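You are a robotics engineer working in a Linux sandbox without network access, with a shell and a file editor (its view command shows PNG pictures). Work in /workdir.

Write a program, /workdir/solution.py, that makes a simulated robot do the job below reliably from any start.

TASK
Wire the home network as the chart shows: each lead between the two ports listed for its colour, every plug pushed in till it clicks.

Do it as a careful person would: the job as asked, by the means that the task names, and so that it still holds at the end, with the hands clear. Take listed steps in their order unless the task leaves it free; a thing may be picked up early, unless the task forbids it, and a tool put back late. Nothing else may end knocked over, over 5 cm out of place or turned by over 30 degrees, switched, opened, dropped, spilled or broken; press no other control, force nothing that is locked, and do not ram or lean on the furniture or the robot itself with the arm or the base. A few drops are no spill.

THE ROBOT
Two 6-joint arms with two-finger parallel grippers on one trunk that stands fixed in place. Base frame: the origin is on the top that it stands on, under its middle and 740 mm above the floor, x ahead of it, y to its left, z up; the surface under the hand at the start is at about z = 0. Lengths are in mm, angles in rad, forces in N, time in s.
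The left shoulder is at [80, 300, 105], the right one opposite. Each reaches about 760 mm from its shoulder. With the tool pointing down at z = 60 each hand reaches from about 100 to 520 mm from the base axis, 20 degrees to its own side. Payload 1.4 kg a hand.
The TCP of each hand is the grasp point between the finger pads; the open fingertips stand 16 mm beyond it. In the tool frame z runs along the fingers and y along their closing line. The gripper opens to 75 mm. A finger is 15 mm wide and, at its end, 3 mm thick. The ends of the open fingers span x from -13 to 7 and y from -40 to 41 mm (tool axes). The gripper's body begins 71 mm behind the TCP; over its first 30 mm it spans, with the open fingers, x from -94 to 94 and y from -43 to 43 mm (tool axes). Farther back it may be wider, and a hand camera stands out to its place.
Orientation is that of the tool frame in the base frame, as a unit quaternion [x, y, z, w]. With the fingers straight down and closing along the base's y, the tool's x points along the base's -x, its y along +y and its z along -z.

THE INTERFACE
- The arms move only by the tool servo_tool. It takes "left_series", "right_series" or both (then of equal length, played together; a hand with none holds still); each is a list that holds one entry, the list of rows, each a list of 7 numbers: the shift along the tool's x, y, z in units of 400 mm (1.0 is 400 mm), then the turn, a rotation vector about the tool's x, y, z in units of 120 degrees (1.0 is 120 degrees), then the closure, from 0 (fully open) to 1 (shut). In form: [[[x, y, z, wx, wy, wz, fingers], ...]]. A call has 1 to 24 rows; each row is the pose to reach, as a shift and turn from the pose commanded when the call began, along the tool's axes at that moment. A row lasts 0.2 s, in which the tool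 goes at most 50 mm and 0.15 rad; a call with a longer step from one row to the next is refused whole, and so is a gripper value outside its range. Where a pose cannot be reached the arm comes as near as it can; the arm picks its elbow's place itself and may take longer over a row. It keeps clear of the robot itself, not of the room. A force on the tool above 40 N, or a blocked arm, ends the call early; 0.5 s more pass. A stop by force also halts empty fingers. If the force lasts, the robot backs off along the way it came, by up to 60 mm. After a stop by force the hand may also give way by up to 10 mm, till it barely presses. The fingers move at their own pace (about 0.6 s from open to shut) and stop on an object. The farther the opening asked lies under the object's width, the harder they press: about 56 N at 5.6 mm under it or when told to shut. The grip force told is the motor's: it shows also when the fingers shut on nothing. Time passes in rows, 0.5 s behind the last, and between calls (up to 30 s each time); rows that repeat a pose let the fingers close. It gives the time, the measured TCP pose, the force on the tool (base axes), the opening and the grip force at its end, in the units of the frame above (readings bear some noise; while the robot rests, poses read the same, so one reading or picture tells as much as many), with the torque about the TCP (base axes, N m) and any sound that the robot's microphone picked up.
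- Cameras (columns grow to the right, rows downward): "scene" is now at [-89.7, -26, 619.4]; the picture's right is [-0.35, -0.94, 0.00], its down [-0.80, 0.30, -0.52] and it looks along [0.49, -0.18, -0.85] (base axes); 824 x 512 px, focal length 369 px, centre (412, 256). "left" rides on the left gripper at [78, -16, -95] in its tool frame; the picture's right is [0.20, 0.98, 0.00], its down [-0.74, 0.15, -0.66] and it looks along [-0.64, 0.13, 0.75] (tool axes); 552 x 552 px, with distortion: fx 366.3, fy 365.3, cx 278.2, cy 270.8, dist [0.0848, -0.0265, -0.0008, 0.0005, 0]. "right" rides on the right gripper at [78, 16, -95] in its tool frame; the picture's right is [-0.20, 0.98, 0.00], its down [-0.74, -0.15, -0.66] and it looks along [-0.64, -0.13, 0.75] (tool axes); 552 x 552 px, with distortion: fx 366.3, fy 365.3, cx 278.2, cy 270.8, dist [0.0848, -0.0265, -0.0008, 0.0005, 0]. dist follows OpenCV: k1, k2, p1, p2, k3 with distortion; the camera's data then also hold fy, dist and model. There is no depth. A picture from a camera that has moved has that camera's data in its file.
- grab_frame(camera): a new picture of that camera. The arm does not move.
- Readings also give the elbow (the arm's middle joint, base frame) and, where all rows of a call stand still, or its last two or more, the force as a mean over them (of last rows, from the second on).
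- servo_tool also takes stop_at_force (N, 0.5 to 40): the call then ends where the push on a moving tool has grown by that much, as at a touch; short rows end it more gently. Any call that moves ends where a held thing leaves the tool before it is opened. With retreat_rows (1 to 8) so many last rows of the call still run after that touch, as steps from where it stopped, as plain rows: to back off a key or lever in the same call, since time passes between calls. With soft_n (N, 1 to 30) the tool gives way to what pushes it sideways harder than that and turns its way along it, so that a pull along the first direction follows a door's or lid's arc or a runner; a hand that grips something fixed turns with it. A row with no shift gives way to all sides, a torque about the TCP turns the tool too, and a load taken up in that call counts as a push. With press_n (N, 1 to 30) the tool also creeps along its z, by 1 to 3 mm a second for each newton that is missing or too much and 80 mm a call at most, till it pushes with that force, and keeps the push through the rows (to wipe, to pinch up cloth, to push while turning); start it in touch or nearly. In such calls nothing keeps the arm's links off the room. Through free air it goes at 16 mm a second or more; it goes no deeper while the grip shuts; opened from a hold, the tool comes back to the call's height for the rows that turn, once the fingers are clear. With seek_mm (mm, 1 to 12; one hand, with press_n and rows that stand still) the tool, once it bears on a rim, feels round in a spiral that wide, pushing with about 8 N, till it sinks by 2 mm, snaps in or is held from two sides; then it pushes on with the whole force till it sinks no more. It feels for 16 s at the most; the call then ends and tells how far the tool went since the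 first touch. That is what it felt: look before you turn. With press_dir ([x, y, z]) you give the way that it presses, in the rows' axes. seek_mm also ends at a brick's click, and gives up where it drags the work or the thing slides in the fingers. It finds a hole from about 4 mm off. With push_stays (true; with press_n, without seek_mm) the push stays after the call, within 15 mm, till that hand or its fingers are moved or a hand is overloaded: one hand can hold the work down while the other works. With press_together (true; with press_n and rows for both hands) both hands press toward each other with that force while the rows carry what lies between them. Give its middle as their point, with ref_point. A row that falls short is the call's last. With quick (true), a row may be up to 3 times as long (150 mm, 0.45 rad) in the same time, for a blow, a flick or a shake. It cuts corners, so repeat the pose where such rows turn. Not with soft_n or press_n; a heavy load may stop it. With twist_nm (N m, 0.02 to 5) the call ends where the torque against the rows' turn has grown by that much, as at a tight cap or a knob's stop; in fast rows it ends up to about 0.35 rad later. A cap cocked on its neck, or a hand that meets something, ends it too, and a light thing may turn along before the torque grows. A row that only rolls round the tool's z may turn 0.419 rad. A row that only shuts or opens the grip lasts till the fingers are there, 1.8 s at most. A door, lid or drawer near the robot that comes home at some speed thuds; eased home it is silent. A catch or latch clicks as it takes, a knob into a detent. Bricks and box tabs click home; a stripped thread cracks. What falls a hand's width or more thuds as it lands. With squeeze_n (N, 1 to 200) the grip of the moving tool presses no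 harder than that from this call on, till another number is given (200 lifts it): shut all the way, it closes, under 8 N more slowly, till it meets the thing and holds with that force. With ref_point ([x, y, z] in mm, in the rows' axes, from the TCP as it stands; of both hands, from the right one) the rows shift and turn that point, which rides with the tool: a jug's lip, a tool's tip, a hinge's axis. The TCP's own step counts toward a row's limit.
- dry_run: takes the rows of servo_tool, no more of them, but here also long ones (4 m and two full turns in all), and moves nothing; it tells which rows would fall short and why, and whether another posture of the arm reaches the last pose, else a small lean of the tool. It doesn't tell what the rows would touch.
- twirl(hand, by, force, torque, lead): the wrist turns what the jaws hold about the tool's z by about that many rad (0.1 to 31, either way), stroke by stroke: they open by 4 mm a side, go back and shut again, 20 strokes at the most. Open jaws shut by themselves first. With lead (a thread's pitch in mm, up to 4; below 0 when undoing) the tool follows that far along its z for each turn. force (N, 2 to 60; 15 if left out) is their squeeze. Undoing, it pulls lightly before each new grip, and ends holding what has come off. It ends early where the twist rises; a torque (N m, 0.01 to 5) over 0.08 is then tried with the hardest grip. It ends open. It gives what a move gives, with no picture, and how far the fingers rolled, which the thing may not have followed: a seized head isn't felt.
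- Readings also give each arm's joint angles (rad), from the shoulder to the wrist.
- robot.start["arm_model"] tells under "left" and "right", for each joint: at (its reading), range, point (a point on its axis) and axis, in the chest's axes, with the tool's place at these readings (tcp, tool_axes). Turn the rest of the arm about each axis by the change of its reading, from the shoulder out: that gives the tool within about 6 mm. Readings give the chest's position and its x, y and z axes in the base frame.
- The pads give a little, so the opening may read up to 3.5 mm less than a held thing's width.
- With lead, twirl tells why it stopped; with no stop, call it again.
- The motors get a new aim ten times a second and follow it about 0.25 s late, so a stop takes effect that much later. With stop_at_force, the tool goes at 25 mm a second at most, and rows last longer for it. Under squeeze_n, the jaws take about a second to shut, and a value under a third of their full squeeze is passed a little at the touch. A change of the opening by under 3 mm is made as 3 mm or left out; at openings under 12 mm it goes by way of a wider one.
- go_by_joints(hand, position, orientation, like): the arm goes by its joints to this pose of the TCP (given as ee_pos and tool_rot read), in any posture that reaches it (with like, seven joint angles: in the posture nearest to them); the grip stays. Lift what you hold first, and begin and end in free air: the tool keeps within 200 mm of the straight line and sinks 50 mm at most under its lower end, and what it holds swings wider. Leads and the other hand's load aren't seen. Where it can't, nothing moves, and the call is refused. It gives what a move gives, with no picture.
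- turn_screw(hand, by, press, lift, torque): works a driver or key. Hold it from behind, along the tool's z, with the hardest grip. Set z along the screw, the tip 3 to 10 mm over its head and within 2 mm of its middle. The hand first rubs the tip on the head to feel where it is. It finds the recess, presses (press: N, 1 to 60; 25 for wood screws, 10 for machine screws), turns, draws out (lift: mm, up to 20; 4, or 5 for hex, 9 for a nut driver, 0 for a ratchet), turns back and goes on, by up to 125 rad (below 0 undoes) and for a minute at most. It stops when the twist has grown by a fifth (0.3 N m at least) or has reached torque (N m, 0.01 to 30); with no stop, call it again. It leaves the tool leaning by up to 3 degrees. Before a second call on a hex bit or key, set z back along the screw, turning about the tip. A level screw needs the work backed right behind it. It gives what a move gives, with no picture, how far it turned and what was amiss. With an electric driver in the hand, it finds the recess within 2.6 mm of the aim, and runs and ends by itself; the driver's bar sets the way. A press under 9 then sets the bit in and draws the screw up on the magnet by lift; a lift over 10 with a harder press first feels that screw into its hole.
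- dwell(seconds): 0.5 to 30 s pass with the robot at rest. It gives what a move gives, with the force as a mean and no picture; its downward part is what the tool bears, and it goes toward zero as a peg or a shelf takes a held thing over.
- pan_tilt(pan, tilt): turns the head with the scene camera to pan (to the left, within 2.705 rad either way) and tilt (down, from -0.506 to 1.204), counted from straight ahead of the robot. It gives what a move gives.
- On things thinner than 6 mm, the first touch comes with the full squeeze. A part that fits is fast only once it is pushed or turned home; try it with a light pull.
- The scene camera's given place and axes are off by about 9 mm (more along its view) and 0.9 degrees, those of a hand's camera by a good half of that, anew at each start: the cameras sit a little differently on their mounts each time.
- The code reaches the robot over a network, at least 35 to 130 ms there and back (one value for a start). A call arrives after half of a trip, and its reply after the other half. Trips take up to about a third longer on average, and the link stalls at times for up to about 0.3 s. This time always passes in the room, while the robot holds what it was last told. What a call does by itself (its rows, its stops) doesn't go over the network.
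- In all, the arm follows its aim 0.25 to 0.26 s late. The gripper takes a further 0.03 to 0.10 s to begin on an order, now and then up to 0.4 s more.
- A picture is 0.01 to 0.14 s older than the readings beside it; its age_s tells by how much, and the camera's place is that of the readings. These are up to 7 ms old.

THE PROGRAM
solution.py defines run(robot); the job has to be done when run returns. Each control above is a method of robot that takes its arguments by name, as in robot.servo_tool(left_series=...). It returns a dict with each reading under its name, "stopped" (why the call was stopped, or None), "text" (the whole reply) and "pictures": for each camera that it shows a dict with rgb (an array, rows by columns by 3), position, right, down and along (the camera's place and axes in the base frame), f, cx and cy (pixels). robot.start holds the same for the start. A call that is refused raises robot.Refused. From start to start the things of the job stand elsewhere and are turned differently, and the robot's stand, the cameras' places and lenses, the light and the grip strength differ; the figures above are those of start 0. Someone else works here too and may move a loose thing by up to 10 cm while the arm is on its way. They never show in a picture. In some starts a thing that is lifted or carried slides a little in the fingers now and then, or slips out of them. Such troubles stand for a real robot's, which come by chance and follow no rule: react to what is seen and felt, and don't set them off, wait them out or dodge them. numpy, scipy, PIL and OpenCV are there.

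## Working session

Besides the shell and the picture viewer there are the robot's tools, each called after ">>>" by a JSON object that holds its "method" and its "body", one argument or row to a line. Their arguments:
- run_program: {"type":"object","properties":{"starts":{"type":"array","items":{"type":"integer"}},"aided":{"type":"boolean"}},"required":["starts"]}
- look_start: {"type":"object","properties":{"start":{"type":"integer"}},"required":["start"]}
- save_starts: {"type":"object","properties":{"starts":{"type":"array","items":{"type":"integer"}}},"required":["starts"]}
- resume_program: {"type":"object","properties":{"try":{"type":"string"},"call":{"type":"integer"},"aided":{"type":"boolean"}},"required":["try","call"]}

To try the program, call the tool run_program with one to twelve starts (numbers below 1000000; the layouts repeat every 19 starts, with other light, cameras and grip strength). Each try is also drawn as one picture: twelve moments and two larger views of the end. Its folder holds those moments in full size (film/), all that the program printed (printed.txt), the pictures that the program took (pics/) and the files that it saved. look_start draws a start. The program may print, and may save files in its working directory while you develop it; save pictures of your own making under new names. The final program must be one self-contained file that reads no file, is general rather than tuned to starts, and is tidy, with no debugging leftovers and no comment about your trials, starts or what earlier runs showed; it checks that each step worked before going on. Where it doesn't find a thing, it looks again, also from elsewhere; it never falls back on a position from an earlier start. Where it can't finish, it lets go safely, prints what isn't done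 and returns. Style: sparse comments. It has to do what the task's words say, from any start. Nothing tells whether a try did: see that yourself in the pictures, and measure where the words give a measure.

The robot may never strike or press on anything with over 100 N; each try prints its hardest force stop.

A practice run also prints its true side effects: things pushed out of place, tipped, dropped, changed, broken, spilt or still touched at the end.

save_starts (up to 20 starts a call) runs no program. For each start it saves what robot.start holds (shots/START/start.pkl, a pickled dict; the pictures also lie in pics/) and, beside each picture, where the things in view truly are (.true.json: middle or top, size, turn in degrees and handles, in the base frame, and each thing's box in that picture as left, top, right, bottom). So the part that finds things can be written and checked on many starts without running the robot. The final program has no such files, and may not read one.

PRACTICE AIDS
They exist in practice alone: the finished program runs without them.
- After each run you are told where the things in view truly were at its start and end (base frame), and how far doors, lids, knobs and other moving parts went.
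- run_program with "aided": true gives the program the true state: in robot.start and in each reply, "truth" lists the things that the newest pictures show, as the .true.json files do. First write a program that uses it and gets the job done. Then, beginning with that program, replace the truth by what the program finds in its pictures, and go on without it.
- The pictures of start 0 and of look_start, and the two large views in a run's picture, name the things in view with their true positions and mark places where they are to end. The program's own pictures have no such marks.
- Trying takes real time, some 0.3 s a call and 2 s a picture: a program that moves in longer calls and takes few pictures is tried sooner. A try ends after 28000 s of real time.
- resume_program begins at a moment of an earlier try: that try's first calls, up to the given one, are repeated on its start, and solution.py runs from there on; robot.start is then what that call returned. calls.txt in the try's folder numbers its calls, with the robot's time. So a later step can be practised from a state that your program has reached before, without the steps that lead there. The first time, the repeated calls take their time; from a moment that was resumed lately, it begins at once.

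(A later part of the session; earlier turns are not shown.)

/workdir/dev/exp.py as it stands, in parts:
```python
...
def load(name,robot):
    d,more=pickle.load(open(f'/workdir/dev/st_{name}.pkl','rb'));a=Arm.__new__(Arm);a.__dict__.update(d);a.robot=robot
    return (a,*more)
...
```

```bash
cd /workdir; cat src/b_edges.py src/c_fingers.py
```

```text
# ---------------------------------------------------------------- fitting outlines to a picture

class Outline:
    """Points on a thing's edges, each with the edge's direction, the way outward and a kind."""

    def __init__(self):
        self.parts = []

    def line(self, a, b, out, kind, count):
        a, b = np.asarray(a, float), np.asarray(b, float)
        steps = np.linspace(0.12, 0.88, count)[:, None]
        each = np.ones((count, 1))
        self.parts.append(np.hstack([a + steps * (b - a), each * unit(b - a), each * out, each * kind]))

    def array(self):
        return np.vstack(self.parts)


def across(view, T, edges):
    """Where the edge points fall in the picture, and the outward normals there."""
    uv = view.pixels(carry(T, edges[:, :3]))
    along = view.pixels(carry(T, edges[:, :3] + 0.1 * edges[:, 3:6])) - uv
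    out = view.pixels(carry(T, edges[:, :3] + 0.1 * edges[:, 6:9])) - uv
    normal = unit(along[:, ::-1] * [1, -1])
    return uv, normal * np.where((normal * out).sum(1) < 0, -1, 1)[:, None]


def fit_outline(view, T, outline, respond, prior, sigma, reaches, pivot=None, noise=0.45):
    """Refines T (thing to camera) by its edges.

    The prior pose has the spread sigma (or that covariance) about pivot, a frame of the thing.
    Gives the pose, its information about pivot, the edge points in view and which of them fit.
    """
    pivot = np.eye(4) if pivot is None else pivot
    back = inv(pivot)
    weight = np.linalg.inv(sigma if np.ndim(sigma) == 2 else np.diag(np.square(sigma)))
    x = untwist(inv(prior @ pivot) @ T @ pivot)
    info, edges, good = weight, np.zeros((0, 10)), np.zeros(0, bool)
    for reach in reaches:
        edges = outline(T)
        uv, normal = across(view, T, edges)
        seen = view.shows(uv) & view.shows(uv + 2 * normal) & view.shows(uv - 2 * normal)
        edges, uv, normal = edges[seen], uv[seen], normal[seen]
        good = np.zeros(len(edges), bool)
        if len(edges) < 6:
            break
        steps = np.arange(-reach - 3, reach + 3.01, 0.5)
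        strength = respond(view, uv[:, None] + normal[:, None] * steps[:, None], edges[:, 9].astype(int))
        strength, steps = strength[:, 5:-5], steps[5:-5]
        peak = (strength[:, 1:-1] >= strength[:, :-2]) & (strength[:, 1:-1] > strength[:, 2:])
        merit = peak * strength[:, 1:-1] * np.exp(-0.5 * (steps[1:-1] / reach) ** 2)
        k, rows = merit.argmax(1) + 1, np.arange(len(edges))
        a, b, c = strength[rows, k - 1], strength[rows, k], strength[rows, k + 1]
        found = (merit.max(1) > 0) & (b > 1)
        offset = steps[k] + 0.25 * np.clip((a - c) / np.minimum(a - 2 * b + c, -1e-9), -1, 1)
        target = (uv * normal).sum(1) + offset

        def misfit(v):
            return (view.pixels(carry(prior @ pivot @ twist(v) @ back, edges[:, :3])) * normal).sum(1) - target

        r = misfit(x)
        J = np.array([(misfit(x + 1e-4 * e) - r) / 1e-4 for e in np.eye(6)]).T
        dx = np.zeros(6)
        for scale in np.geomspace(reach, max(0.5, reach / 4), 6):
            w = found * np.minimum(b / 3, 1) / (1 + ((r + J @ dx) / scale) ** 2) ** 2 / noise ** 2
            info = J.T @ (J * w[:, None]) + weight
            dx = -np.linalg.solve(info, J.T @ (w * r) + weight @ x)
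        x = x + dx
        good = found & (np.abs(r + J @ dx) < 0.9)
        T = prior @ pivot @ twist(x) @ back
    return T, info, edges, good


def slope(values):
    """Change per pixel along profiles that are sampled every half pixel."""
    return 2 * gaussian_filter1d(values, 1.2, axis=1, order=1, mode="nearest")


# ---------------------------------------------------------------- the row of devices

HOLE, FRAME, CASE = range(3)


def row_outline():
    o = Outline()
    for name, y in PORTS.items():
        shapes = [(HOLE, PORT_HOLE["USB" in name])]
        if name.split()[0] not in ("modem", "backup"):
            shapes.append((FRAME, PORT_FRAME))
        for kind, (w, h) in shapes:
            for s in (-1, 1):
                z = PORT_Z + s * h / 2
                o.line((0, y - w / 2, z), (0, y + w / 2, z), (0, 0, s), kind, 5)
                side = y + s * w / 2
                o.line((0, side, PORT_Z - h / 2), (0, side, PORT_Z + h / 2), (0, s, 0), kind, 4)
    return o.array()


ROW_EDGES = row_outline()


def row_response(view, uv, kind):
    light = np.log(sample(view.rgb, uv).mean(-1) + 25)
    return slope(light) * np.where(kind == HOLE, 1, -1)[:, None] / 0.035


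def face_features(rgb):
    light = cv2.GaussianBlur(np.log(rgb.mean(-1) + 25), (0, 0), 0.9)
    dz, dy = np.gradient(light)
    share = rgb / (rgb.sum(-1, keepdims=True) + 30)
    red = np.clip((share[..., 0] - 0.4) / 0.12, 0, 1)
    blue = np.clip((share[..., 2] - 0.45) / 0.08, 0, 1)
    return np.dstack([np.tanh(dy * 8), np.tanh(dz * 8), 0.3 * (2 * red - 1), 0.3 * (2 * blue - 1)]).astype(np.float32)


def face_template():
    """The row's face at 1 mm a pixel, from y = 340 and z = 60 on."""
    image = np.full((240, 3440, 3), (70, 85, 100), np.float32)

    def paint(y, z, w, h, colour):
        corner = np.round(4 * np.array([340.5 - y - w / 2, 60.5 - z - h / 2])).astype(int)
        image[max(corner[1], 0):corner[1] + round(4 * h), corner[0]:corner[0] + round(4 * w)] = colour

    for left, right, height, colour in DEVICES.values():
        paint((left + right) / 2, 35, left - right, 70, colour)
    for name, y in PORTS.items():
        paint(y, PORT_Z, *PORT_FRAME, (170, 175, 180))
        paint(y, PORT_Z, *PORT_HOLE["USB" in name], (30, 32, 35))
    return face_features(cv2.resize(image, None, fx=0.25, fy=0.25, interpolation=cv2.INTER_AREA))


FACE = face_template()


def search_row(view, guesses, reach):
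    """Camera poses in the row frame, the best first, from guesses shifted in y and z."""
    z, y = np.meshgrid(np.arange(60 + reach[1], -reach[1], -1.0), np.arange(340 + reach[0], -520 - reach[0], -1.0),
                       indexing="ij")
    grid = np.dstack([0 * y, y, z])
    found = []
    for T in guesses:
        X = carry(inv(T), grid)
        uv = view.pixels(X)
        valid = view.shows(uv) & (X[..., 2] > 40)
        score = cv2.matchTemplate(face_features(sample(view.rgb, uv)) * valid[..., None], FACE, cv2.TM_CCORR)
        for _ in range(2):
            _, top, _, (du, dv) = cv2.minMaxLoc(score)
            found.append((top, shift(0, du - reach[0], dv - reach[1]) @ T))
            score[:, max(du - 15, 0):du + 16] = -np.inf
    return [T for _, T in sorted(found, key=lambda pair: -pair[0])]


def fit_row(view, start, prior, sigma, pivot, reaches, skip=()):
    """The camera pose in the row frame, by the ports' edges. Pivot is a frame of the camera."""
    free = np.ones(len(ROW_EDGES), bool)
    for name in skip:
        free &= np.abs(ROW_EDGES[:, 1] - PORTS[name]) > 12
    edges = ROW_EDGES[free & (carry(inv(start), ROW_EDGES[:, :3])[:, 2] > 40)]
    T, info, edges, good = fit_outline(view, inv(start), lambda T: edges, row_response, inv(prior), sigma, reaches,
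                                       prior @ pivot)
    return inv(T), info, edges, good


def row_agreement(view, T):
    """How well the picture matches the row's face, seen from the camera pose T."""
    z, y = np.meshgrid(np.arange(60, 0, -1.0), np.arange(340, -520, -1.0), indexing="ij")
    X = carry(inv(T), np.dstack([0 * y, y, z]))
    uv = view.pixels(X)
    valid = (view.shows(uv) & (X[..., 2] > 40))[..., None]
    seen, known = face_features(sample(view.rgb, uv)) * valid, FACE * valid
    return (seen * known).sum() / (np.linalg.norm(seen) * np.linalg.norm(known) + 1e-6)


def find_row(view, guesses, reach, tries):
    """The camera pose in the row frame and its agreement, where the guesses are rough."""
    fits = [fit_row(view, T, T, [15, 15, 15, 0.03, 0.02, 0.04], inv(T), [5, 4, 3, 2, 2, 1.5] if view.on_hand
                    else [2, 2, 2, 1.5, 1.5])[0] for T in search_row(view, guesses, reach)[:tries]]
    scores = [row_agreement(view, T) for T in fits]
    return fits[int(np.argmax(scores))], max(scores)


# ---------------------------------------------------------------- the fingers in the hand's picture

def finger_points(side, width, points):
    """Tool-frame points from (x, distance outward of the pad, z)."""
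    return np.array([(x, side * (width / 2 + t), z) for x, t, z in points], float)


def finger_outline(width):
    o = Outline()
    for s in (-1, 1):
        near, far, knee, root, corner, ridge, top = finger_points(s, width, [
            (5, 0, 16), (-5, 0, 16), (-16, 0, 4.6), (-45.7, 0, -38), (5, 2.8, 16), (7.1, 6.4, -13.1), (7.6, 19.3, -45)])
        o.line(near, far, (0, 0, 1), 0, 6)
        o.line(far, knee, (-1, 0, 0), 0, 8)
        o.line(knee, root, (-1, 0, 0), 0, 10)
        o.line(near, corner, (1, 0, 1), 0, 4)
        o.line(corner, ridge, (0, s, 0), 0, 10)
        o.line(ridge, top, (0, s, 0), 0, 10)
    return o.array()


def finger_response(view, uv, kind):
    return slope(np.log(sample(view.rgb, uv).max(-1) + 25)) / 0.05


def fit_mount(view, width, told):
    """The camera's pose in the tool frame, by the open fingers, and the share of edges that fit."""
    edges = finger_outline(width)
    dv, du = np.gradient(cv2.GaussianBlur(np.log(view.rgb.max(-1) + 25), (0, 0), 1.5))
    gradient = np.dstack([du, dv])
    moves = np.mgrid[-44:45, -44:45].reshape(2, -1).T
    best = (-np.inf, None)
    for depth in range(-15, 16, 3):
        T = shift(0, 0, depth) @ inv(told)
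        uv, normal = across(view, T, edges)
        score = np.tanh(10 * (sample(gradient, uv + moves[:, None]) * normal).sum(-1)).sum(1)
        if score.max() > best[0]:
            best = (score.max(), shift(*moves[score.argmax()] * T[2, 3] / view.focal) @ T)
    T, _, edges, good = fit_outline(view, best[1], lambda T: edges, finger_response, inv(told),
                                    [6, 6, 6, 0.01, 0.01, 0.01], [6, 4, 3, 2, 1.5], told)
    return inv(T), good.mean()


def mask_fingers(view, mount, width, both=True):
    """Marks what the hand hides. Of a thing between the fingers, only the camera's side is hidden."""
    view.hand[:] = 0
    view.hand[:100] = 1
    lower = [(5, 0.2, 16), (-5, 0.2, 16), (5, 2.8, 16), (-5, 2.8, 16), (-16, 0.2, 4.6)]
    middle = [(7.1, 0.9, -13.1), (7.1, 6.4, -13.1), (-28.3, 0, -13.1), (-28.3, 4, -13.1)]
    upper = [(8, 1.5, -45), (7.6, 19.3, -45), (-50, 0, -45), (-50, 15, -45)]
    root = [(10, 0, -71), (10, 28, -71), (-60, 0, -71), (-60, 28, -71)]
    for s in (-1, 1) if both else (np.sign(mount[1, 3]),):
        for part in (lower + middle, middle + upper, upper + root):
            uv = view.pixels(carry(inv(mount), finger_points(s, width, part)))
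            cv2.fillConvexPoly(view.hand, cv2.convexHull(np.round(uv).astype(np.int32)), 1)
    view.hand = cv2.dilate(view.hand, np.ones((3, 3), np.uint8))
```

```bash
cd /workdir; cat src/d_plugs.py src/e_kin.py
```

```text
# ---------------------------------------------------------------- plugs in a picture

TABLE_COLOUR = np.array([130, 163, 188], np.float32)
# Each lead's hue, how far it may be off (degrees), and its least saturation.
HUES = {
    "red": (0, 13, 0.45), "orange": (28, 12, 0.42), "yellow": (54, 14, 0.38), "green": (135, 25, 0.35),
    "teal": (182, 14, 0.48), "blue": (219, 16, 0.56), "purple": (272, 24, 0.33), "pink": (326, 21, 0.17),
}


class Shape:
    """A plug's nose and body, each as length, width and height, and its length with the boot."""

    def __init__(self, nose, body, length):
        self.nose, self.body, self.length = np.array(nose), np.array(body), length
        self.back = -nose[0] - body[0]
        self.nose_box = np.array([[-nose[0], -nose[1] / 2, -nose[2] / 2], [0, nose[1] / 2, nose[2] / 2]])
        self.body_box = np.array([[self.back, -body[1] / 2, -body[2] / 2], [-nose[0], body[1] / 2, body[2] / 2]])
        self.boot_box = np.array([[-length - 20, -4.2, -4.2], [self.back - 0.5, 4.2, 4.2]])
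        self.rest = body[2] / 2


NETWORK = Shape((13.0, 11.7, 8.0), (23.6, 14.0, 12.0), 49.0)
USB = Shape((9.0, 12.3, 4.4), (21.0, 16.0, 7.5), 42.0)
NOSE, BODY = range(2)


def shape_of(colour):
    return USB if colour == "black" else NETWORK


def ramp(value, low, high):
    return np.clip((value - low) / (high - low), 0, 1)


def balance(view):
    """Finds the gains that give the table its known colour."""
    v, u = np.mgrid[10:view.size[1]:8, 10:view.size[0]:8].reshape(2, -1)
    spot = view.on_plane(np.c_[u, v], 0)
    rgb = view.rgb[v, u]
    ratio = rgb[:, 2] / (rgb[:, 0] + 1)
    table = ((spot[:, 0] < -5) & (spot[:, 0] > -400) & (spot[:, 1] > -500) & (spot[:, 1] < 420) & (view.hand[v, u] == 0)
             & (ratio > 1.12) & (ratio < 2.1) & (rgb[:, 1] > 55))
    view.gain = TABLE_COLOUR / np.median(rgb[table], 0) if table.sum() > 30 else np.ones(3, np.float32)


def tones(view, uv):
    """Hue, saturation and brightness, with the table's colour as the standard."""
    rgb = (sample(view.rgb, uv) * view.gain).astype(np.float32)
    return np.moveaxis(cv2.cvtColor(rgb.reshape(1, -1, 3), cv2.COLOR_RGB2HSV).reshape(rgb.shape), -1, 0)


def like_lead(colour, tone):
    hue, saturation, value = tone
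    if colour == "black":
        return ramp(value, 105, 80) * ramp(saturation * value, 36, 24)
    middle, spread, least = HUES[colour]
    off = np.abs((hue - middle + 180) % 360 - 180)
    return ramp(off, spread + 3, spread - 3) * ramp(saturation, least - 0.06, least + 0.06) * ramp(value, 30, 50)


def like_nose(colour, tone):
    _, saturation, value = tone
    if colour == "black":
        return ramp(saturation * value, 48, 32)
    return ramp(saturation, 0.27, 0.17) * ramp(value, 100, 140)


def behind(points, eye, box):
    with np.errstate(divide="ignore", invalid="ignore"):
        a, b = (box[:, None] - points) / (eye - points)
    return np.maximum(np.minimum(a, b).max(1), 0) < np.maximum(a, b).min(1)


def box_outline(box, eye, radius, kind):
    """The silhouette of a box with rounded edges, seen from eye."""
    o = Outline()
    low, high = box[0] + radius, box[1] - radius
    for a in range(3):
        b, c = (a + 1) % 3, (a + 2) % 3
        for sb in (-1, 1):
            for sc in (-1, 1):
                start = low.copy()
                start[b], start[c] = (high if sb > 0 else low)[b], (high if sc > 0 else low)[c]
                if ((eye - start)[b] * sb > 0) == ((eye - start)[c] * sc > 0):
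                    continue
                out = unit(np.cross(np.eye(3)[a], eye - start))
                out *= np.sign(out[b] * sb + out[c] * sc)
                span = np.eye(3)[a] * (high - low)
                o.line(start + radius * out, start + radius * out + span, out, kind, 10 if a == 0 else 8 if a == 1 else 5)
    return o.array()


def plug_outline(shape, T):
    eye = inv(T)[:3, 3]
    nose = box_outline(shape.nose_box, eye, 0.0, NOSE)
    body = box_outline(shape.body_box, eye, 1.0, BODY)
    nose = nose[~behind(nose[:, :3], eye, shape.body_box + [[-0.5], [0.5]])]
    latch = (body[:, 0] > -shape.nose[0] - 1.5) & (np.abs(body[:, 1]) < 3) & (body[:, 2] > 0) & (shape is NETWORK)
    return np.vstack([nose, body[~behind(body[:, :3], eye, shape.boot_box) & ~latch]])


def plug_response(colour):
    def respond(view, uv, kind):
        rgb = sample(view.rgb, uv) * view.gain
        change = slope(rgb)
        tone = tones(view, uv)
        lead, nose = like_lead(colour, tone), like_nose(colour, tone)
        inner, outer = (lambda m: np.roll(m, 4, 1)), (lambda m: np.roll(m, -4, 1))
        body = np.linalg.norm(change, axis=-1) * (smooth(inner(lead) * (1 - outer(lead))) > 0.25)
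        if colour == "black":
            tip = np.linalg.norm(change, axis=-1) * (smooth(inner(nose)) > 0.25)
        else:
            tip = -change.sum(-1) / 1.7 * (smooth(inner(nose)) > 0.25)
        return np.where((kind == BODY)[:, None], body, tip) / 6

    return respond


def smooth(values):
    return gaussian_filter1d(values, 1.5, axis=1, mode="nearest")


def fit_plug(view, colour, start, prior, sigma, reaches, pivot=None):
    """Refines a plug's pose in the view's frame. Gives the pose, its information and the share that fits."""
    shape = shape_of(colour)
    pivot = shift(shape.back / 2 - 5) if pivot is None else pivot
    back = inv(view.T)
    T, info, edges, good = fit_outline(view, back @ start, lambda T: plug_outline(shape, T), plug_response(colour),
                                       back @ prior, sigma, reaches, pivot)
    return view.T @ T, info, edges, good


def plug_probes(shape):
    """Spots in and around a lying plug: its body, nose, boot, the space beside it and that ahead."""
    def grid(xs, ys, z):
        return np.array([(x, y, z) for x in xs for y in ys], float)

    nose, wide = shape.nose[0], shape.body[1] / 2
    return [grid(np.linspace(shape.back + 2, -nose - 2, 5), (2.5 - wide, 0, wide - 2.5), 1),
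            grid(np.linspace(-0.55 * nose, -1.5, 3), (-3, 0, 3), 1.5),
            grid(np.linspace(-shape.length - 3, shape.back - 4, 5), (0,), 0),
            np.vstack([grid(np.linspace(shape.back + 2, -2, 6), (-wide - 4.5, wide + 4.5), 0),
                       grid((shape.back - 7, shape.back - 11), (-8, 8), 0)]),
            grid((5, 8), (-3, 0, 3), 0)]


def plug_scores(view, colour, spots):
    """How much a plug seems to lie at each of these (x, y, z, yaw) of its nose."""
    means = []
    c, s = np.cos(spots[:, 3:]), np.sin(spots[:, 3:])
    for k, p in enumerate(plug_probes(shape_of(colour))):
        points = spots[:, None, :3] + np.dstack([c * p[:, 0] - s * p[:, 1], s * p[:, 0] + c * p[:, 1], 0 * c + p[:, 2]])
        uv = view.project(points)
        tone, seen = tones(view, uv), view.shows(uv)
        lead = like_lead(colour, tone)
        if k in (0, 2):
            means.append(np.where(seen, lead, 0.3).mean(1))
        elif k == 1:
            means.append(np.where(seen, like_nose(colour, tone), 0.2).mean(1))
        else:
            means.append(1 - (seen * np.maximum(lead, 0.6 * like_nose(colour, tone))).mean(1))
    body, nose, boot, beside, ahead = means
    return body * (0.1 + 0.9 * nose) * (0.55 + 0.45 * boot) * beside * (0.7 + 0.3 * ahead)


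def find_plugs(view, colour, area, least=0.3):
    """The plugs of a colour that lie in an area (x from, x to, y from, y to), each with its score."""
    shape = shape_of(colour)
    x, y = np.meshgrid(np.arange(area[0], min(area[1], -4), 1.5), np.arange(area[2], area[3], 1.5), indexing="ij")
    if min(x.shape) < 3:
        return []
    uv = view.project(np.dstack([x, y, 0 * x + shape.rest]))
    lead = (like_lead(colour, tones(view, uv)) * view.shows(uv)).astype(np.float32)
    thick = cv2.GaussianBlur(lead, (0, 0), 3.5)
    found = []
    for _ in range(12):
        _, top, _, (j, i) = cv2.minMaxLoc(thick)
        if top < 0.42:
            break
        cv2.circle(thick, (j, i), 7, 0, -1)
        best = np.array([x[i, j], y[i, j], 0.0])
        for steps in [(np.arange(-6, 7, 3), np.arange(-6, 7, 3), np.arange(-180, 180, 12) * DEG),
                      (np.arange(-2, 3), np.arange(-2, 3), np.arange(-9, 10, 3) * DEG)]:
            trials = best + np.array(np.meshgrid(*steps)).reshape(3, -1).T
            reach = shape.nose[0] + shape.body[0] / 2
            spots = np.c_[trials[:, 0] + reach * np.cos(trials[:, 2]), trials[:, 1] + reach * np.sin(trials[:, 2]),
                          np.full(len(trials), shape.rest), trials[:, 2]]
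            scores = plug_scores(view, colour, spots)
            near = scores >= 0.98 * scores.max()
            k = scores.argmax()
            near &= np.abs(trials[:, 2] - trials[k, 2]) < 0.4
            best, spot = trials[near].mean(0), spots[near].mean(0)
        if scores[k] > least:
            found.append((scores[k], shift(*spot[:3]) @ turn(spot[3])))
    kept = []
    for score, T in sorted(found, key=lambda pair: -pair[0]):
        if all(np.linalg.norm(middle_of(T) - middle_of(other)) > 11 for _, other in kept):
            kept.append((score, T))
    return kept


def middle_of(plug):
    return carry(plug, (-22, 0, 0))


# ---------------------------------------------------------------- kinematics

JOINTS = [0, 1, 3, 4, 5, 6]


class Chain:
    def __init__(self, model, chest):
        self.at = np.array(model["at"])[JOINTS]
        self.points = np.array(model["point"])[JOINTS] + chest
        self.axes = unit(np.array(model["axis"])[JOINTS])
        self.limits = np.array(model["range"])[JOINTS]
        self.tool = pose(Rotation.from_matrix(np.array(model["tool_axes"]).T).as_matrix(), model["tcp"] + chest)

    def forward(self, q):
        """The tool's pose and the Jacobian at the TCP."""
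        T, axes, points = np.eye(4), [], []
        for axis, point, angle in zip(self.axes, self.points, q - self.at):
            axes.append(T[:3, :3] @ axis)
            points.append(carry(T, point))
            rot = cv2.Rodrigues(axis * angle)[0]
            T = T @ pose(rot, point - rot @ point)
        T = T @ self.tool
        axes = np.array(axes)
        return T, np.vstack([np.cross(axes, T[:3, 3] - np.array(points)).T, axes.T])

    def inverse(self, T, q, zeros):
        """The joint angles for a pose, and how far they fall short of it."""
        scale = np.array([1, 1, 1, 150, 150, 150.0])
        for _ in range(50):
            now, J = self.forward(q + zeros)
            miss = scale * np.r_[T[:3, 3] - now[:3, 3], Rotation.from_matrix(T[:3, :3] @ now[:3, :3].T).as_rotvec()]
            if np.linalg.norm(miss) < 0.01:
                break
            J = J * scale[:, None]
            step = np.linalg.solve(J.T @ J + 20 * np.eye(6), J.T @ miss)
            q = np.clip(q + step * min(1, 0.4 / np.abs(step).max()), *self.limits.T)
        return q, np.linalg.norm(miss)
```

```bash
cd /workdir; cat src/f_arm.py; cat dev/exp.py; cat dev/exp2.py; cat dev/trace_.py; cat solution.py
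```

```text
# ---------------------------------------------------------------- an arm

# How far friction and weight hold each joint off its aim, and the joints' springs (N mm a rad).
LAG = np.array([6.5, 17, 16, 15, 15, 14]) * 1e-3
SAG = np.array([0, 2.5, 2.5, 0, 0, 0]) * 1e-3
SHAKE = LAG * [1, 1, -1, -1, 1, 1]
STIFFNESS = np.array([80, 80, 80, 11, 11, 11]) * 1e3
OPEN = 75.0
DOWN = pose(np.diag([-1.0, 1.0, -1.0]))
# Spreads of the base's place, the joints' zeros, the tool's place and a part that changes from pose to pose.
DOUBT = np.r_[14, 8, 3, 0.005, 0.005, 0.025, [0.035] * 6, [1.0] * 3, [0.008] * 3, [1.3] * 3, [0.005] * 3]
PLAY = np.r_[[0.7] * 3, [0.003] * 3]


def hand_pose(position, yaw=0.0, tilt=0.0):
    """The tool with its fingers leaning forward by tilt."""
    return shift(*position) @ turn(yaw, -tilt) @ DOWN


class Arm:
    """Moves the fingers to poses in the row frame, and learns from the ports where they truly are."""

    def __init__(self, robot, side, base):
        self.robot, self.side, self.base = robot, side, base
        self.chain = Chain(robot.start["arm_model"][side], np.array(robot.start["chest position"]))
        self.note(robot.start)
        self.aim = self.q.copy()
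        self.opening, self.heard = OPEN, ""
        self.told_mount = inv(self.chain.forward(self.q)[0]) @ View(robot.start["pictures"][side]).told
        self.mount = self.told_mount
        self.error, self.doubt = np.zeros(24), np.diag(DOUBT ** 2)
        self.sighted_at = self.tool()

    def note(self, reply):
        self.reply = reply
        self.width = reply[self.side + "_width"]
        q = np.array(reply[self.side + "_joint angles"])[JOINTS]
        T, J = self.chain.forward(q)
        miss = np.array(reply[self.side + "_ee_pos"]) - T[:3, 3]
        self.q = q + J[:3].T @ np.linalg.solve(J[:3] @ J[:3].T + 1e4 * np.eye(3), miss)

    def tool(self, q=None, error=None):
        q, e = self.q if q is None else q, self.error if error is None else error
        return twist(e[:6]) @ self.base @ self.chain.forward(q + e[6:12])[0] @ twist(e[12:18] + e[18:])

    def joints(self, tool, near=None):
        """The readings at which the fingers are at this pose, and how far they fall short."""
        e = self.error
        T = inv(twist(e[:6]) @ self.base) @ tool @ inv(twist(e[12:18] + e[18:]))
        return self.chain.inverse(T, self.q if near is None else near, e[6:12])

    def reaches(self, tool):
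        q, short = self.joints(tool, self.chain.at)
        return short < 0.5 and np.minimum(q - self.chain.limits[:, 0], self.chain.limits[:, 1] - q).min() > 0.04

    def play(self, aims, **options):
        """Sends joint aims as rows, in as many calls as they need."""
        closure = float(np.clip(1 - self.opening / OPEN, 0, 1))
        for first in range(0, len(aims), 24):
            part = aims[first:first + 24]
            origin = inv(self.chain.forward(self.aim)[0])
            rows = [[*map(float, untwist(origin @ self.chain.forward(q)[0]) / ([400] * 3 + [120 * DEG] * 3)), closure]
                    for q in part]
            self.note(self.robot.servo_tool(**{self.side + "_series": [rows]}, **options))
            self.aim = part[-1]
            self.heard += str(self.reply.get("heard", ""))
            if self.reply["stopped"]:
                self.aim = self.q.copy()
                return False
        return True

    def move(self, *targets, pace=30.0, rest=2, settle=False):
        """Goes through these poses in straight lines, leading each joint by what its friction takes.

        To settle, a fading shake lets the joints slip to the middle of their friction's band.
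        """
        here, q = self.tool(), self.q
        lead = np.clip(self.aim - q + SAG, -LAG, LAG)
        aims, run = [], np.zeros(6)
        for target in targets:
            way, spin = target[:3, 3] - here[:3, 3], untwist(inv(here) @ target)[3:]
            count = int(max(np.linalg.norm(way) / pace, np.linalg.norm(spin) / min(0.09, pace / 250))) + 1
            for k in np.arange(1, count + 1) / count:
                step = self.joints(shift(*k * way) @ here @ twist(np.r_[0, 0, 0, k * spin]), q)[0]
                run = np.where(run * (step - q) < 0, 0, run) + step - q
                lead = np.where(np.abs(run) > 0.002, np.sign(run) * LAG, lead)
                aims.append(np.clip(step + lead - SAG, *self.chain.limits.T))
                q = step
            here = target
        if settle:
            aims += [q - SAG + SHAKE * a * (-1) ** k for k, a in enumerate(np.linspace(1.9, 0.7, 10))] + [q - SAG]
        else:
            aims += aims[-1:] * rest
        return self.play(self.spaced(aims))

    def pushing(self, goal, held, force):
        """The joint aims at which a held plug at goal pushes straight ahead with this force."""
        q = self.joints(goal @ inv(held))[0]
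        T, J = self.chain.forward(q + self.error[6:12])
        way, lever = T[:3, :3] @ held[:3, 0], T[:3, :3] @ held[:3, 3]
        return q - SAG + J.T @ np.r_[way, np.cross(lever, way)] * force / STIFFNESS

    def spaced(self, aims):
        """The aims with more between them where a row would be too long."""
        out, last = [], self.aim
        for q in aims:
            d = untwist(inv(self.chain.forward(last)[0]) @ self.chain.forward(q)[0])
            count = int(max(np.linalg.norm(d[:3]) / 45, np.linalg.norm(d[3:]) / 0.135)) + 1
            out += [last + (q - last) * (k + 1) / count for k in range(count)]
            last = q
        return out

    def grip(self, opening, rows=3, **options):
        self.opening = opening
        return self.play([self.aim] * rows, **options)

    def look(self):
        view = View(self.robot.grab_frame(camera=self.side)["pictures"][self.side])
        view.T = self.tool() @ self.mount
        mask_fingers(view, self.mount, self.width)
        balance(view)
        return view

    def expect(self):
        """How the errors show in the tool's pose, and the spread of that pose."""
        here = self.tool()
        keep = np.r_[np.ones(18), [np.exp(-np.linalg.norm(here[:3, 3] - self.sighted_at[:3, 3]) / 120)] * 6]
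        self.error = self.error * keep
        self.doubt = self.doubt * np.outer(keep, keep) + np.diag((1 - keep ** 2) * DOUBT ** 2)
        self.sighted_at = here = self.tool()
        H = np.array([untwist(inv(here) @ self.tool(error=self.error + 1e-5 * e)) / 1e-5 for e in np.eye(24)]).T
        return H, H @ self.doubt @ H.T + np.diag(PLAY ** 2)

    def sight(self, view, start=None, skip=()):
        """Sets the view's pose by the ports that it shows, and learns from that."""
        H, spread = self.expect()
        view.T = self.tool() @ self.mount
        wide = np.sqrt(np.diag(spread)[:3].sum()) > 4
        T, info, edges, good = fit_row(view, view.T if start is None else start, view.T, spread, inv(self.mount),
                                       [8, 6, 4, 3, 2, 1.5] if wide else [6, 4, 3, 2, 1.5], skip)
        if good.sum() < max(14, 0.5 * len(good)):
            return False
        gain = self.doubt @ H.T @ np.linalg.inv(spread)
        self.error = self.error + gain @ untwist(inv(self.tool()) @ T @ inv(self.mount))
        self.doubt = self.doubt - gain @ (spread - np.linalg.inv(info)) @ gain.T
        view.T = T
        return True
from sol import *
from trace_ import Proxy
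import pickle
def f6(T): return np.r_[T[:3,3],angles(T)/DEG]
def calibrate(arm,ys):
    views=[]
    for i,(x,y,z,yaw,tilt) in enumerate(ys):
        arm.move(hand_pose((x,y,z),yaw*DEG,tilt*DEG),rest=3)
        v=arm.look();v.q=arm.q;views.append(v)
    top=View(arm.robot.start['pictures'][arm.side]);top.rgb=np.max([v.rgb for v in views]+[top.rgb],0)
    arm.mount,share=fit_mount(top,arm.width,arm.told_mount);print('mount',untwist(inv(arm.told_mount)@arm.mount)*[1,1,1,57,57,57],share,arm.mount[:3,3])
    q=arm.q
    for i,v in enumerate(views):
        arm.q=v.q;v.hand[:]=0;mask_fingers(v,arm.mount,arm.width);g=arm.tool()@arm.mount;st=None
        if i<2:
            at=shift(*g[:3,3])
            st,sc=find_row(v,[at@turn(a*DEG,0,b*DEG)@shift(dx)@inv(at)@g for a in(-4,0,4) for b in(-3,0,3) for dx in(-15,0,15)],(40,30),6);print('agree',sc)
        ok=arm.sight(v,st);print(i,ok,row_agreement(v,v.T),untwist(inv(g@inv(arm.mount))@v.T@inv(arm.mount))*[1,1,1,57,57,57])
    arm.q=q;print('err',arm.error[:3],arm.error[3:12]/DEG,arm.error[12:15])
def setup(robot):
    robot.pan_tilt(pan=0.0,tilt=0.95)
    v=View(robot.grab_frame(camera='scene')['pictures']['scene'])
    v.T,sc=find_row(v,[turn(a*DEG)@shift(-x,-60)@v.told for a in(-4,-2,0,2,4) for x in range(370,551,20)],(160,15),12);balance(v)
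    b=v.T@inv(v.told);base=shift(b[0,3]+b[2,3],b[1,3])@turn(angles(b)[0]);print('row',sc,f6(inv(base)))
    return v,base
def grasp_pose(plug,tilt,along=-31,z=0.8):
    yaw=angles(plug)[0];p=carry(plug,(along,0,0))
    return hand_pose((p[0],p[1],z),yaw,tilt)@shift(-5,0,-16)
def settle(arm,T,n=3,tol=1.0):
    for i in range(n):
        e=untwist(inv(T)@arm.tool())
        if np.linalg.norm(e[:3])<tol:break
        arm.move(T,pace=8)
        print('   settle',e*[1,1,1,57,57,57],'->',untwist(inv(T)@arm.tool())*[1,1,1,57,57,57])
def see_plug(arm,colour,P,sig=(4,4,.25,.05,.02,.15),reaches=(10,7,5,3,2,1.5)):
    v=arm.look();ok=arm.sight(v)
    mask_fingers(v,arm.mount,arm.width,False);P0=shift(*P[:2,3],shape_of(colour).rest)@turn(angles(P)[0])
    P,info,e,good=fit_plug(v,colour,P0,P0,sig,reaches)
    print(arm.robot.n-1,'plug',ok,f6(P),good.sum(),len(good),'sd',np.sqrt(np.diag(np.linalg.inv(info)))*[1,1,1,57,57,57],'in tool',f6(inv(v.T@inv(arm.mount))@P)[:3])
    arm.robot.put(('plug',arm.robot.n-1,dict(T=v.T,P=P,colour=colour,mount=arm.mount,width=arm.width)))
    return v,P
def pick(arm,colour,P,tilt=28*DEG):
    arm.opening=40
    m=middle_of(P);yaw=angles(P)[0]
    arm.move(hand_pose((m[0]-10,m[1],75),yaw,15*DEG),rest=3)
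    v=arm.look();print('sight',arm.sight(v))
    F=find_plugs(v,colour,(m[0]-50,m[0]+50,m[1]-50,m[1]+50));print([(round(s,2),f6(T)) for s,T in F])
    P=min(F,key=lambda f:np.linalg.norm(middle_of(f[1])-m))[1]
    P,info,e,good=fit_plug(v,colour,P,P,(4,4,.25,.05,.02,.15),(6,4,3,2,1.5));print(f6(P),good.sum(),len(good))
    arm.opening=26
    arm.move(shift(0,0,18)@grasp_pose(P,tilt),rest=3)
    v,P=see_plug(arm,colour,P)
    P=arm.tool()@arm.mount@inv(v.T)@P
    G=grasp_pose(P,tilt);settle(arm,shift(0,0,18)@G,2)
    arm.move(G,pace=6);settle(arm,G,2)
    v,P=see_plug(arm,colour,P)
    arm.grip(0,5);print('width',arm.width,arm.reply[arm.side+'_gripper_force'])
    v,P=see_plug(arm,colour,P)
    H=inv(v.T@inv(arm.mount))@P
    arm.move(shift(-10,0,40)@arm.tool(),pace=12)
    return H
def see_held(arm,colour,H):
    v=arm.look();ok=arm.sight(v);G=v.T@inv(arm.mount);mask_fingers(v,arm.mount,arm.width,False)
    P,info,e,good=fit_plug(v,colour,G@H,G@H,(.5,1,.5,.03,.08,.03),(8,5,3,2,1.5))
    H=inv(G)@P
    print(arm.robot.n-1,'held',ok,f6(P),good.sum(),len(good),'sd',np.sqrt(np.diag(np.linalg.inv(info)))*[1,1,1,57,57,57],'in tool',f6(DOWN@H),'w',arm.width,'model',f6(arm.tool()@H)[:3])
    arm.robot.put(('plug',arm.robot.n-1,dict(T=v.T,P=P,colour=colour,mount=arm.mount,width=arm.width)))
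    return v,P,H

def press(arm,H,goal,force,rows=3,fix=None):
    q=arm.joints(goal@inv(H))[0];T,J=arm.chain.forward(q+arm.error[6:12])
    d=T[:3,:3]@H[:3,0];r=T[:3,:3]@H[:3,3];w=np.r_[d,np.cross(r,d)]
    aim=q+J.T@w*force/STIFFNESS+arm.lead+(0 if fix is None else fix)
    a0=arm.aim
    arm.play(arm.spaced([a0+(aim-a0)*(k+1)/rows for k in range(rows)])+[aim]*2)
def extra(r):
    return {k:v for k,v in r.items() if not k.startswith(('left','right','chest','head','text','clock','pictures','truth'))}

def save(name,robot,arm,*more):
    d=dict(arm.__dict__);d.pop('robot');d['reply']={k:v for k,v in d['reply'].items() if k!='pictures'}
    pickle.dump((d,more),open(f'/workdir/dev/st_{name}.pkl','wb'));print('CHECKPOINT',name,robot.calls)
def load(name,robot):
    d,more=pickle.load(open(f'/workdir/dev/st_{name}.pkl','rb'));a=Arm.__new__(Arm);a.__dict__.update(d);a.robot=robot
    return (a,*more)
def peek(arm,colour,H,y,tag=''):
    v=arm.look();ok=arm.sight(v);G=v.T@inv(arm.mount);mask_fingers(v,arm.mount,arm.width,False)
    P,info,e,good=fit_plug(v,colour,G@H,G@H,(.5,.5,.5,.03,.05,.03),(5,3,2,1.5));H=inv(G)@P
    sh=shape_of(colour);lead=carry(P,[(0,a*sh.nose[1]/2,b*sh.nose[2]/2) for a in(-1,1) for b in(-1,1)])[:,0].max()
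    print(arm.robot.n-1,tag,f6(shift(0,-y,-PORT_Z)@P),'lead %.2f'%lead,good.sum(),len(good),'F',arm.reply[arm.side+'_ft_force'],np.round((arm.aim-arm.q)*1000),extra(arm.reply))
    arm.robot.put(('plug',arm.robot.n-1,dict(T=v.T,P=P,colour=colour,mount=arm.mount,width=arm.width)))
    return P,H
def peek2(arm,H,y,tag=''):
    v=arm.look();ok=arm.sight(v);G=v.T@inv(arm.mount);P=G@H
    sh=NETWORK;lead=carry(P,[(0,a*sh.nose[1]/2,b*sh.nose[2]/2) for a in(-1,1) for b in(-1,1)])[:,0].max()
    print(arm.robot.n-1,tag,f6(shift(0,-y,-PORT_Z)@P),'lead %.2f'%lead,'F',arm.reply[arm.side+'_ft_force'],np.round((arm.aim-arm.q)*1000),extra(arm.reply))
    arm.robot.put(('plug',arm.robot.n-1,dict(T=v.T,P=P,colour='orange',mount=arm.mount,width=arm.width)))
    return P
from exp import *
def pick(arm,colour,m,yaw=0,tilt=28*DEG,along=-31,P=None):
    arm.opening=40;sh=shape_of(colour)
    arm.move(hand_pose((m[0]-10,m[1],75),yaw,15*DEG),rest=2)
    v=arm.look();print('sight',arm.sight(v))
    if P is None:
        F=find_plugs(v,colour,(m[0]-50,m[0]+50,m[1]-50,m[1]+50));print([(round(s,2),f6(T)) for s,T in F])
        P=min(F,key=lambda f:np.linalg.norm(middle_of(f[1])[:2]-m[:2]))[1]
    P,info,e,good=fit_plug(v,colour,P,P,(4,4,.25,.05,.02,.15),(6,4,3,2,1.5));print(f6(P),good.sum(),len(good))
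    arm.robot.put(('plug',arm.robot.n-1,dict(T=v.T,P=P,colour=colour,mount=arm.mount,width=arm.width)))
    arm.opening=26
    arm.move(shift(0,0,18)@grasp_pose(P,tilt,along),settle=True)
    v,P=see_plug(arm,colour,P)
    P=arm.tool()@arm.mount@inv(v.T)@P
    G=grasp_pose(P,tilt,along,0)
    if abs((inv(G)@arm.tool())[1,3])>2: arm.move(shift(0,0,18)@G,settle=True)
    arm.move(G,pace=6);print('down err',untwist(inv(G)@arm.tool())*[1,1,1,57,57,57],arm.tool()[2,3]-G[2,3])
    arm.grip(0,5);print('width',arm.width,arm.reply[arm.side+'_gripper_force'])
    v,P=see_plug(arm,colour,P)
    return inv(v.T@inv(arm.mount))@P
def at(arm,H,y): return f6(shift(0,-y,-PORT_Z)@arm.tool()@H)
def insert(arm,colour,H,y,off=(0,0),only=False):
    arm.move(shift(-8,y,PORT_Z)@inv(H),pace=15,settle=True)
    v,P,H=see_held(arm,colour,H)
    for k in range(4):
        oy,oz=off if k==0 else (0,0)
        g=shift(2,y+oy,PORT_Z+.5+oz);rows=[]
        a0=arm.aim
        for i in range(18):
            r=2.0*min(i/12,1)*(i>3);ph=i*0.7
            rows.append(arm.pushing(shift(min(-6+3*i,2),y+oy+r*np.cos(ph),PORT_Z+.5+oz+r*np.sin(ph)),H,min(0.2*i,2))+SHAKE*1.5*(-1)**i)
        rows+=[arm.pushing(g,H,4)+SHAKE*1.2*(-1)**i for i in range(4)]+[arm.pushing(g,H,5)]
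        arm.play(arm.spaced(rows));p=at(arm,H,y);print(' search',k,off,p,arm.reply[arm.side+'_ft_force'])
        if p[0]>2.5:break
        peek2(arm,H,y,'missed')
        arm.move(shift(-8,y,PORT_Z)@inv(H),pace=6,rest=0)
    if only:return H
    arm.heard=''
    for F0,F1 in ((8,14),(16,20),(22,24),(26,28),(29,30)):
        p=at(arm,H,y);g=shift(min(p[0]+1,12),y,PORT_Z+.5)
        rows=[arm.pushing(g@turn(2*DEG*np.cos(i*np.pi/2),2*DEG*np.sin(i*np.pi/2)),H,F) for i,F in enumerate(np.linspace(F0,F1,9))]+[arm.pushing(g,H,F1)]
        ok=arm.play(arm.spaced(rows));print(' push',F1,at(arm,H,y),arm.reply[arm.side+'_ft_force'],np.round((arm.aim-arm.q)*1000),arm.heard,arm.reply['stopped'])
        if arm.heard or not ok:break
    arm.play(arm.spaced([arm.pushing(shift(12.5,y,PORT_Z+.5),H,0)+SHAKE*a for a in(1.5,-1.2,.9,0)]))
    peek2(arm,H,y,'home')
    arm.grip(24,3)
    arm.move(shift(-6,0,45)@arm.tool(),pace=12);arm.look()
    return H
import pickle,time,sys,glob,numpy as np
np.set_printoptions(precision=2,suppress=True,linewidth=220)
class Handover(BaseException): pass
def entries(run):
    f=open(glob.glob(f'/workdir/runs/{run}*')[0]+'/log.pkl','rb')
    try:
        while 1: yield pickle.load(f)
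    except (EOFError,pickle.UnpicklingError): return
def unpack(r):
    import cv2
    if r.get('pictures'): r={**r,'pictures':{c:{**p,'rgb':cv2.imdecode(p['rgb'],1) if p['rgb'].ndim<3 else p['rgb']} for c,p in r['pictures'].items()}}
    return r
class Proxy:
    """replay=(run,n): the first n calls are answered from that run's log; stop=True raises Handover after them."""
    def __init__(s,robot,replay=None,stop=False,out='log.pkl'):
        s._r=robot; s.Refused=robot.Refused if robot else ZeroDivisionError; s.calls=0; s.n=0; s.upto=0; s.stop=stop; s.off=0
        if replay:
            s.src=entries(replay[0]); s.start=next(s.src)[2]; s.upto=replay[1]
        else: s.start=robot.start
        s.f=open(out,'wb'); s.put(('start',None,s.start))
    def put(s,e):
        pickle.dump(e,s.f); s.f.flush(); s.n+=1
    def __getattr__(s,name):
        def call(**kw):
            if s.calls<s.upto:
                e=next(s.src)
                while e[0] in('plug','note'): e=next(s.src)
                if e[0]!=name: raise SystemExit(f'REPLAY DIVERGED at call {s.calls+1}: {e[0]} vs {name}')
                if e[1]!=kw and not s.off: s.off=1; print('REPLAY ARGS DIFFER at call',s.calls+1)
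                s.calls+=1; s.put(e)
                if 'refused' in e[2]: raise s.Refused(e[2]['refused'])
                s.last=unpack(e[2]); return s.last
            if s.stop:
                s.stop=False; print('HANDOVER'); raise Handover()
            s.calls+=1
            try: r=getattr(s._r,name)(**kw)
            except s.Refused as x: s.put((name,kw,{'refused':str(x)})); raise
            s.last=r
            rr={k:v for k,v in r.items() if k not in('truth',)}
            if rr.get('pictures'):
                import cv2
                rr['pictures']={c:{**p,'rgb':cv2.imencode('.png',p['rgb'],[cv2.IMWRITE_PNG_COMPRESSION,1])[1]} for c,p in r['pictures'].items()}
            s.put((name,kw,rr))
            return r
        return call
import sys
sys.path.insert(0,'/workdir/dev')
from exp2 import *
def run(robot):
    robot=Proxy(robot)
    arm,H,y=load('c',robot);arm.heard=''
    for F in (8,11,14,17,19,21,23,24.5):
        p=at(arm,H,y);g=shift(min(p[0],12),y,PORT_Z+.5)
        rows=[arm.pushing(g,H,F-1.5)]+[arm.pushing(g,H,F)+SHAKE*1.6*(-1)**i for i in range(12)]+[arm.pushing(g,H,F)]
        ok=arm.play(arm.spaced(rows));p=at(arm,H,y)
        e,d=arm.error.copy(),arm.doubt.copy()
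        v=arm.look();arm.sight(v);arm.error,arm.doubt=e,d
        print(F,p,f6(shift(0,-y,-PORT_Z)@v.T@inv(arm.mount)@H),arm.reply['left_ft_force'],np.round((arm.aim-arm.q)*1000),arm.heard,not ok)
        if arm.heard or not ok:break
```

View /workdir/start0/pics/000_scene.png

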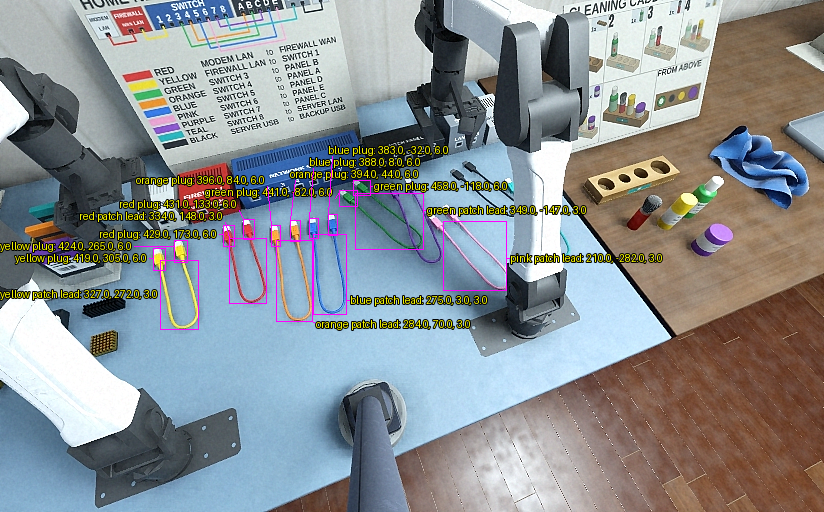

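```bash
cd /workdir/dev; cat view.py ov.py mk_c.py; ls ../shots/0 ../shots/0/pics; python3 -c "
import json
d=json.load(open('/workdir/shots/0/pics/000_scene.true.json'))
print(json.dumps(d)[:3000])
"
```

```text
import cv2,numpy as np,sys,glob,pickle
_c={}
def log(run):
    if run not in _c:
        f=open(glob.glob(f'/workdir/runs/{run}*')[0]+'/log.pkl','rb');L=[]
        try:
            while 1: L.append(pickle.load(f))
        except (EOFError,pickle.UnpicklingError): pass
        _c[run]=L[0] if isinstance(L[0],list) else L
    return _c[run]
def pic(run,k,cam=None):
    P=log(run)[k][2]['pictures']
    p=P[cam] if cam else list(P.values())[0]
    if p['rgb'].ndim<3: p={**p,'rgb':cv2.imdecode(p['rgb'],1)}
    return p
def img(run,k,cam=None):
    im=pic(run,k,cam)['rgb'][:,:,::-1]
    return np.ascontiguousarray(im[::-1,::-1] if im.shape[0]==552 else im)
def crop(im,x,y,w,h,s):
    return cv2.resize(im[y:y+h,x:x+w],None,fx=s,fy=s,interpolation=cv2.INTER_CUBIC)
def tile(ims,cols,out='/workdir/v/m.png',labels=None):
    H=max(i.shape[0] for i in ims);W=max(i.shape[1] for i in ims)
    ims=[cv2.copyMakeBorder(i,0,H-i.shape[0],0,W-i.shape[1],0) for i in ims]
    if labels:
        for i,l in zip(ims,labels): cv2.putText(i,str(l),(5,20),0,0.6,(0,255,255),2)
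    while len(ims)%cols: ims.append(np.zeros_like(ims[0]))
    cv2.imwrite(out,np.vstack([np.hstack(ims[i:i+cols]) for i in range(0,len(ims),cols)]))
if __name__=='__main__':
    run=sys.argv[1];cols=int(sys.argv[2]);sc=float(sys.argv[3]);ks=[]
    for a in sys.argv[4:]:
        if '-' in a: lo,hi=map(int,a.split('-')); ks+=[k for k in range(lo,min(hi+1,len(log(run)))) if log(run)[k][2].get('pictures')]
        else: ks.append(int(a))
    ims=[img(run,k) for k in ks]
    ims=[cv2.resize(i,None,fx=sc*552/i.shape[1],fy=sc*552/i.shape[1],interpolation=cv2.INTER_AREA) for i in ims]
    tile(ims,cols,labels=ks)
# overlay of logged plug fits: python3 ov.py RUN cols scale [ks]
from sol import *
from view import log,pic,tile,crop
import sys
def draw(run,k,d,sc=3,half=70,mask=True):
    v=View(pic(run,k));v.T=d['T'];mask_fingers(v,d['mount'],d['width'],False);sh=shape_of(d['colour'])
    T=inv(v.T)@d['P'];e=plug_outline(sh,T);uv=v.pixels(carry(T,e[:,:3]));c=v.project(middle_of(d['P']))
    x,y=np.clip((c-half).astype(int),0,552-2*half)
    im=crop(v.rgb[:,:,::-1].astype(np.uint8),x,y,2*half,2*half,sc)
    pt=lambda u:tuple(np.round((u-[x,y]+.5)*sc-.5).astype(int))
    for u,s in zip(uv,v.shows(uv)): cv2.circle(im,pt(u),1,(255,0,255) if s else (0,255,255),-1)
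    for u in v.project(ROW_EDGES[:,:3]): cv2.circle(im,pt(u),1,(0,255,0),-1)
    if mask:
        for cc in cv2.findContours(v.hand,cv2.RETR_LIST,cv2.CHAIN_APPROX_NONE)[0]:
            for u in cc[::3,0]: cv2.circle(im,pt(u),0,(255,255,0),-1)
    return im
if __name__=='__main__':
    run=sys.argv[1];L=log(run);E=[(k,d) for n,k,d in L if n=='plug']
    ks=[]
    for a in sys.argv[4:]:
        lo,_,hi=a.partition('-');ks+=range(int(lo),int(hi or lo)+1)
    if ks:E=[e for e in E if e[0] in ks]
    tile([draw(run,k,d,float(sys.argv[3])) for k,d in E],int(sys.argv[2]),labels=[k for k,d in E])
from exp2 import *
from trace_ import Handover
robot=Proxy(None,('019',7),True,'/tmp/log.pkl')
arm,H,base=load('b',robot)
P=arm.tool()@H
arm.move(shift(P[0,3]-3,P[1,3],27.5)@turn(angles(P)[0])@inv(H),shift(-20,78,27.5)@inv(H),pace=15,rest=0)
import exp2
old=exp2.see_held
def sh(*a):
    global H
    r=old(*a);H=r[2];return r
exp2.see_held=sh
aims=[];op=arm.play
try: insert(arm,'red',H,78)
except Handover: pass
save('c',robot,arm,H,78.)
../shots/0:
pics
start.pkl

../shots/0/pics:
000_left.json
000_left.png
000_left.true.json
000_right.json
000_right.png
000_right.true.json
000_scene.json
000_scene.png
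000_scene.true.json
{"time_s": 0.0, "things": [{"name": "red patch lead", "centre": [334.0, 148.0, 3.0], "corners": [[273.0, 159.0, 2.0], [273.0, 130.0, 2.0], [408.0, 132.0, 6.0], [406.0, 172.0, 6.0]], "top_z": 6.0, "box": [229, 238, 266, 303]}, {"name": "red plug", "centre": [429.0, 173.0, 6.0], "size": [14.0, 12.0, 49.0], "yaw": -87.0, "tilt": 90, "foot_top_z": [0.0, 12.0], "box": [223, 225, 234, 246]}, {"name": "red plug", "centre": [431.0, 133.0, 6.0], "size": [14.0, 12.0, 49.0], "yaw": -87.0, "tilt": 90, "foot_top_z": [0.0, 12.0], "box": [243, 219, 254, 239]}, {"name": "yellow patch lead", "centre": [327.0, 272.0, 3.0], "corners": [[265.0, 279.0, 2.0], [267.0, 249.0, 2.0], [402.0, 262.0, 6.0], [397.0, 302.0, 6.0]], "top_z": 6.0, "box": [160, 260, 198, 329]}, {"name": "yellow plug", "centre": [419.0, 305.0, 6.0], "size": [14.0, 12.0, 49.0], "yaw": -83.0, "tilt": 90, "foot_top_z": [0.0, 12.0], "box": [153, 248, 165, 270]}, {"name": "yellow plug", "centre": [424.0, 265.0, 6.0], "size": [14.0, 12.0, 49.0], "yaw": -83.0, "tilt": 90, "foot_top_z": [0.0, 12.0], "box": [174, 240, 187, 262]}, {"name": "green patch lead", "centre": [349.0, -147.0, 3.0], "corners": [[274.0, -166.0, 2.0], [286.0, -192.0, 2.0], [437.0, -128.0, 6.0], [421.0, -91.0, 6.0]], "top_z": 6.0, "box": [355, 193, 423, 249]}, {"name": "green plug", "centre": [441.0, -82.0, 6.0], "size": [14.0, 12.0, 49.0], "yaw": -65.0, "tilt": 90, "foot_top_z": [0.0, 12.0], "box": [339, 190, 357, 206]}, {"name": "green plug", "centre": [458.0, -118.0, 6.0], "size": [14.0, 12.0, 49.0], "yaw": -65.0, "tilt": 90, "foot_top_z": [0.0, 12.0], "box": [353, 180, 370, 195]}, {"name": "orange patch lead", "centre": [284.0, 70.0, 3.0], "corners": [[206.0, 59.0, 2.0], [371.0, 45.0, 6.0], [374.0, 85.0, 6.0], [210.0, 88.0, 2.0]], "top_z":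 6.0, "box": [276, 240, 312, 321]}, {"name": "orange plug", "centre": [396.0, 84.0, 6.0], "size": [14.0, 12.0, 49.0], "yaw": -93.0, "tilt": 90, "foot_top_z": [0.0, 12.0], "box": [271, 225, 280, 246]}, {"name": "orange plug", "centre": [394.0, 44.0, 6.0], "size": [14.0, 12.0, 49.0], "yaw": -93.0, "tilt": 90, "foot_top_z": [0.0, 12.0], "box": [290, 220, 300, 241]}, {"name": "blue patch lead", "centre": [275.0, 3.0, 3.0], "corners": [[198.0, 0.0, 2.0], [360.0, -29.0, 6.0], [366.0, 11.0, 6.0], [203.0, 28.0, 2.0]], "top_z": 6.0, "box": [313, 234, 346, 314]}, {"name": "blue plug", "centre": [388.0, 8.0, 6.0], "size": [14.0, 12.0, 49.0], "yaw": -98.0, "tilt": 90, "foot_top_z": [0.0, 12.0], "box": [309, 218, 318, 238]}, {"name": "blue plug", "centre": [383.0, -32.0, 6.0], "size": [14.0, 12.0, 49.0], "yaw": -98.0, "tilt": 90, "foot_top_z": [0.0, 12.0], "box": [328, 214, 337, 235]}, {"name": "pink patch lead", "centre": [210.0, -282.0, 3.0], "corners": [[133.0, -287.0, 2.0], [140.0, -314.0, 2.0], [300.0, -279.0, 6.0], [290.0, -240.0, 6.0]], "top_z": 6.0, "box": [443, 221, 506, 290]}]}
```

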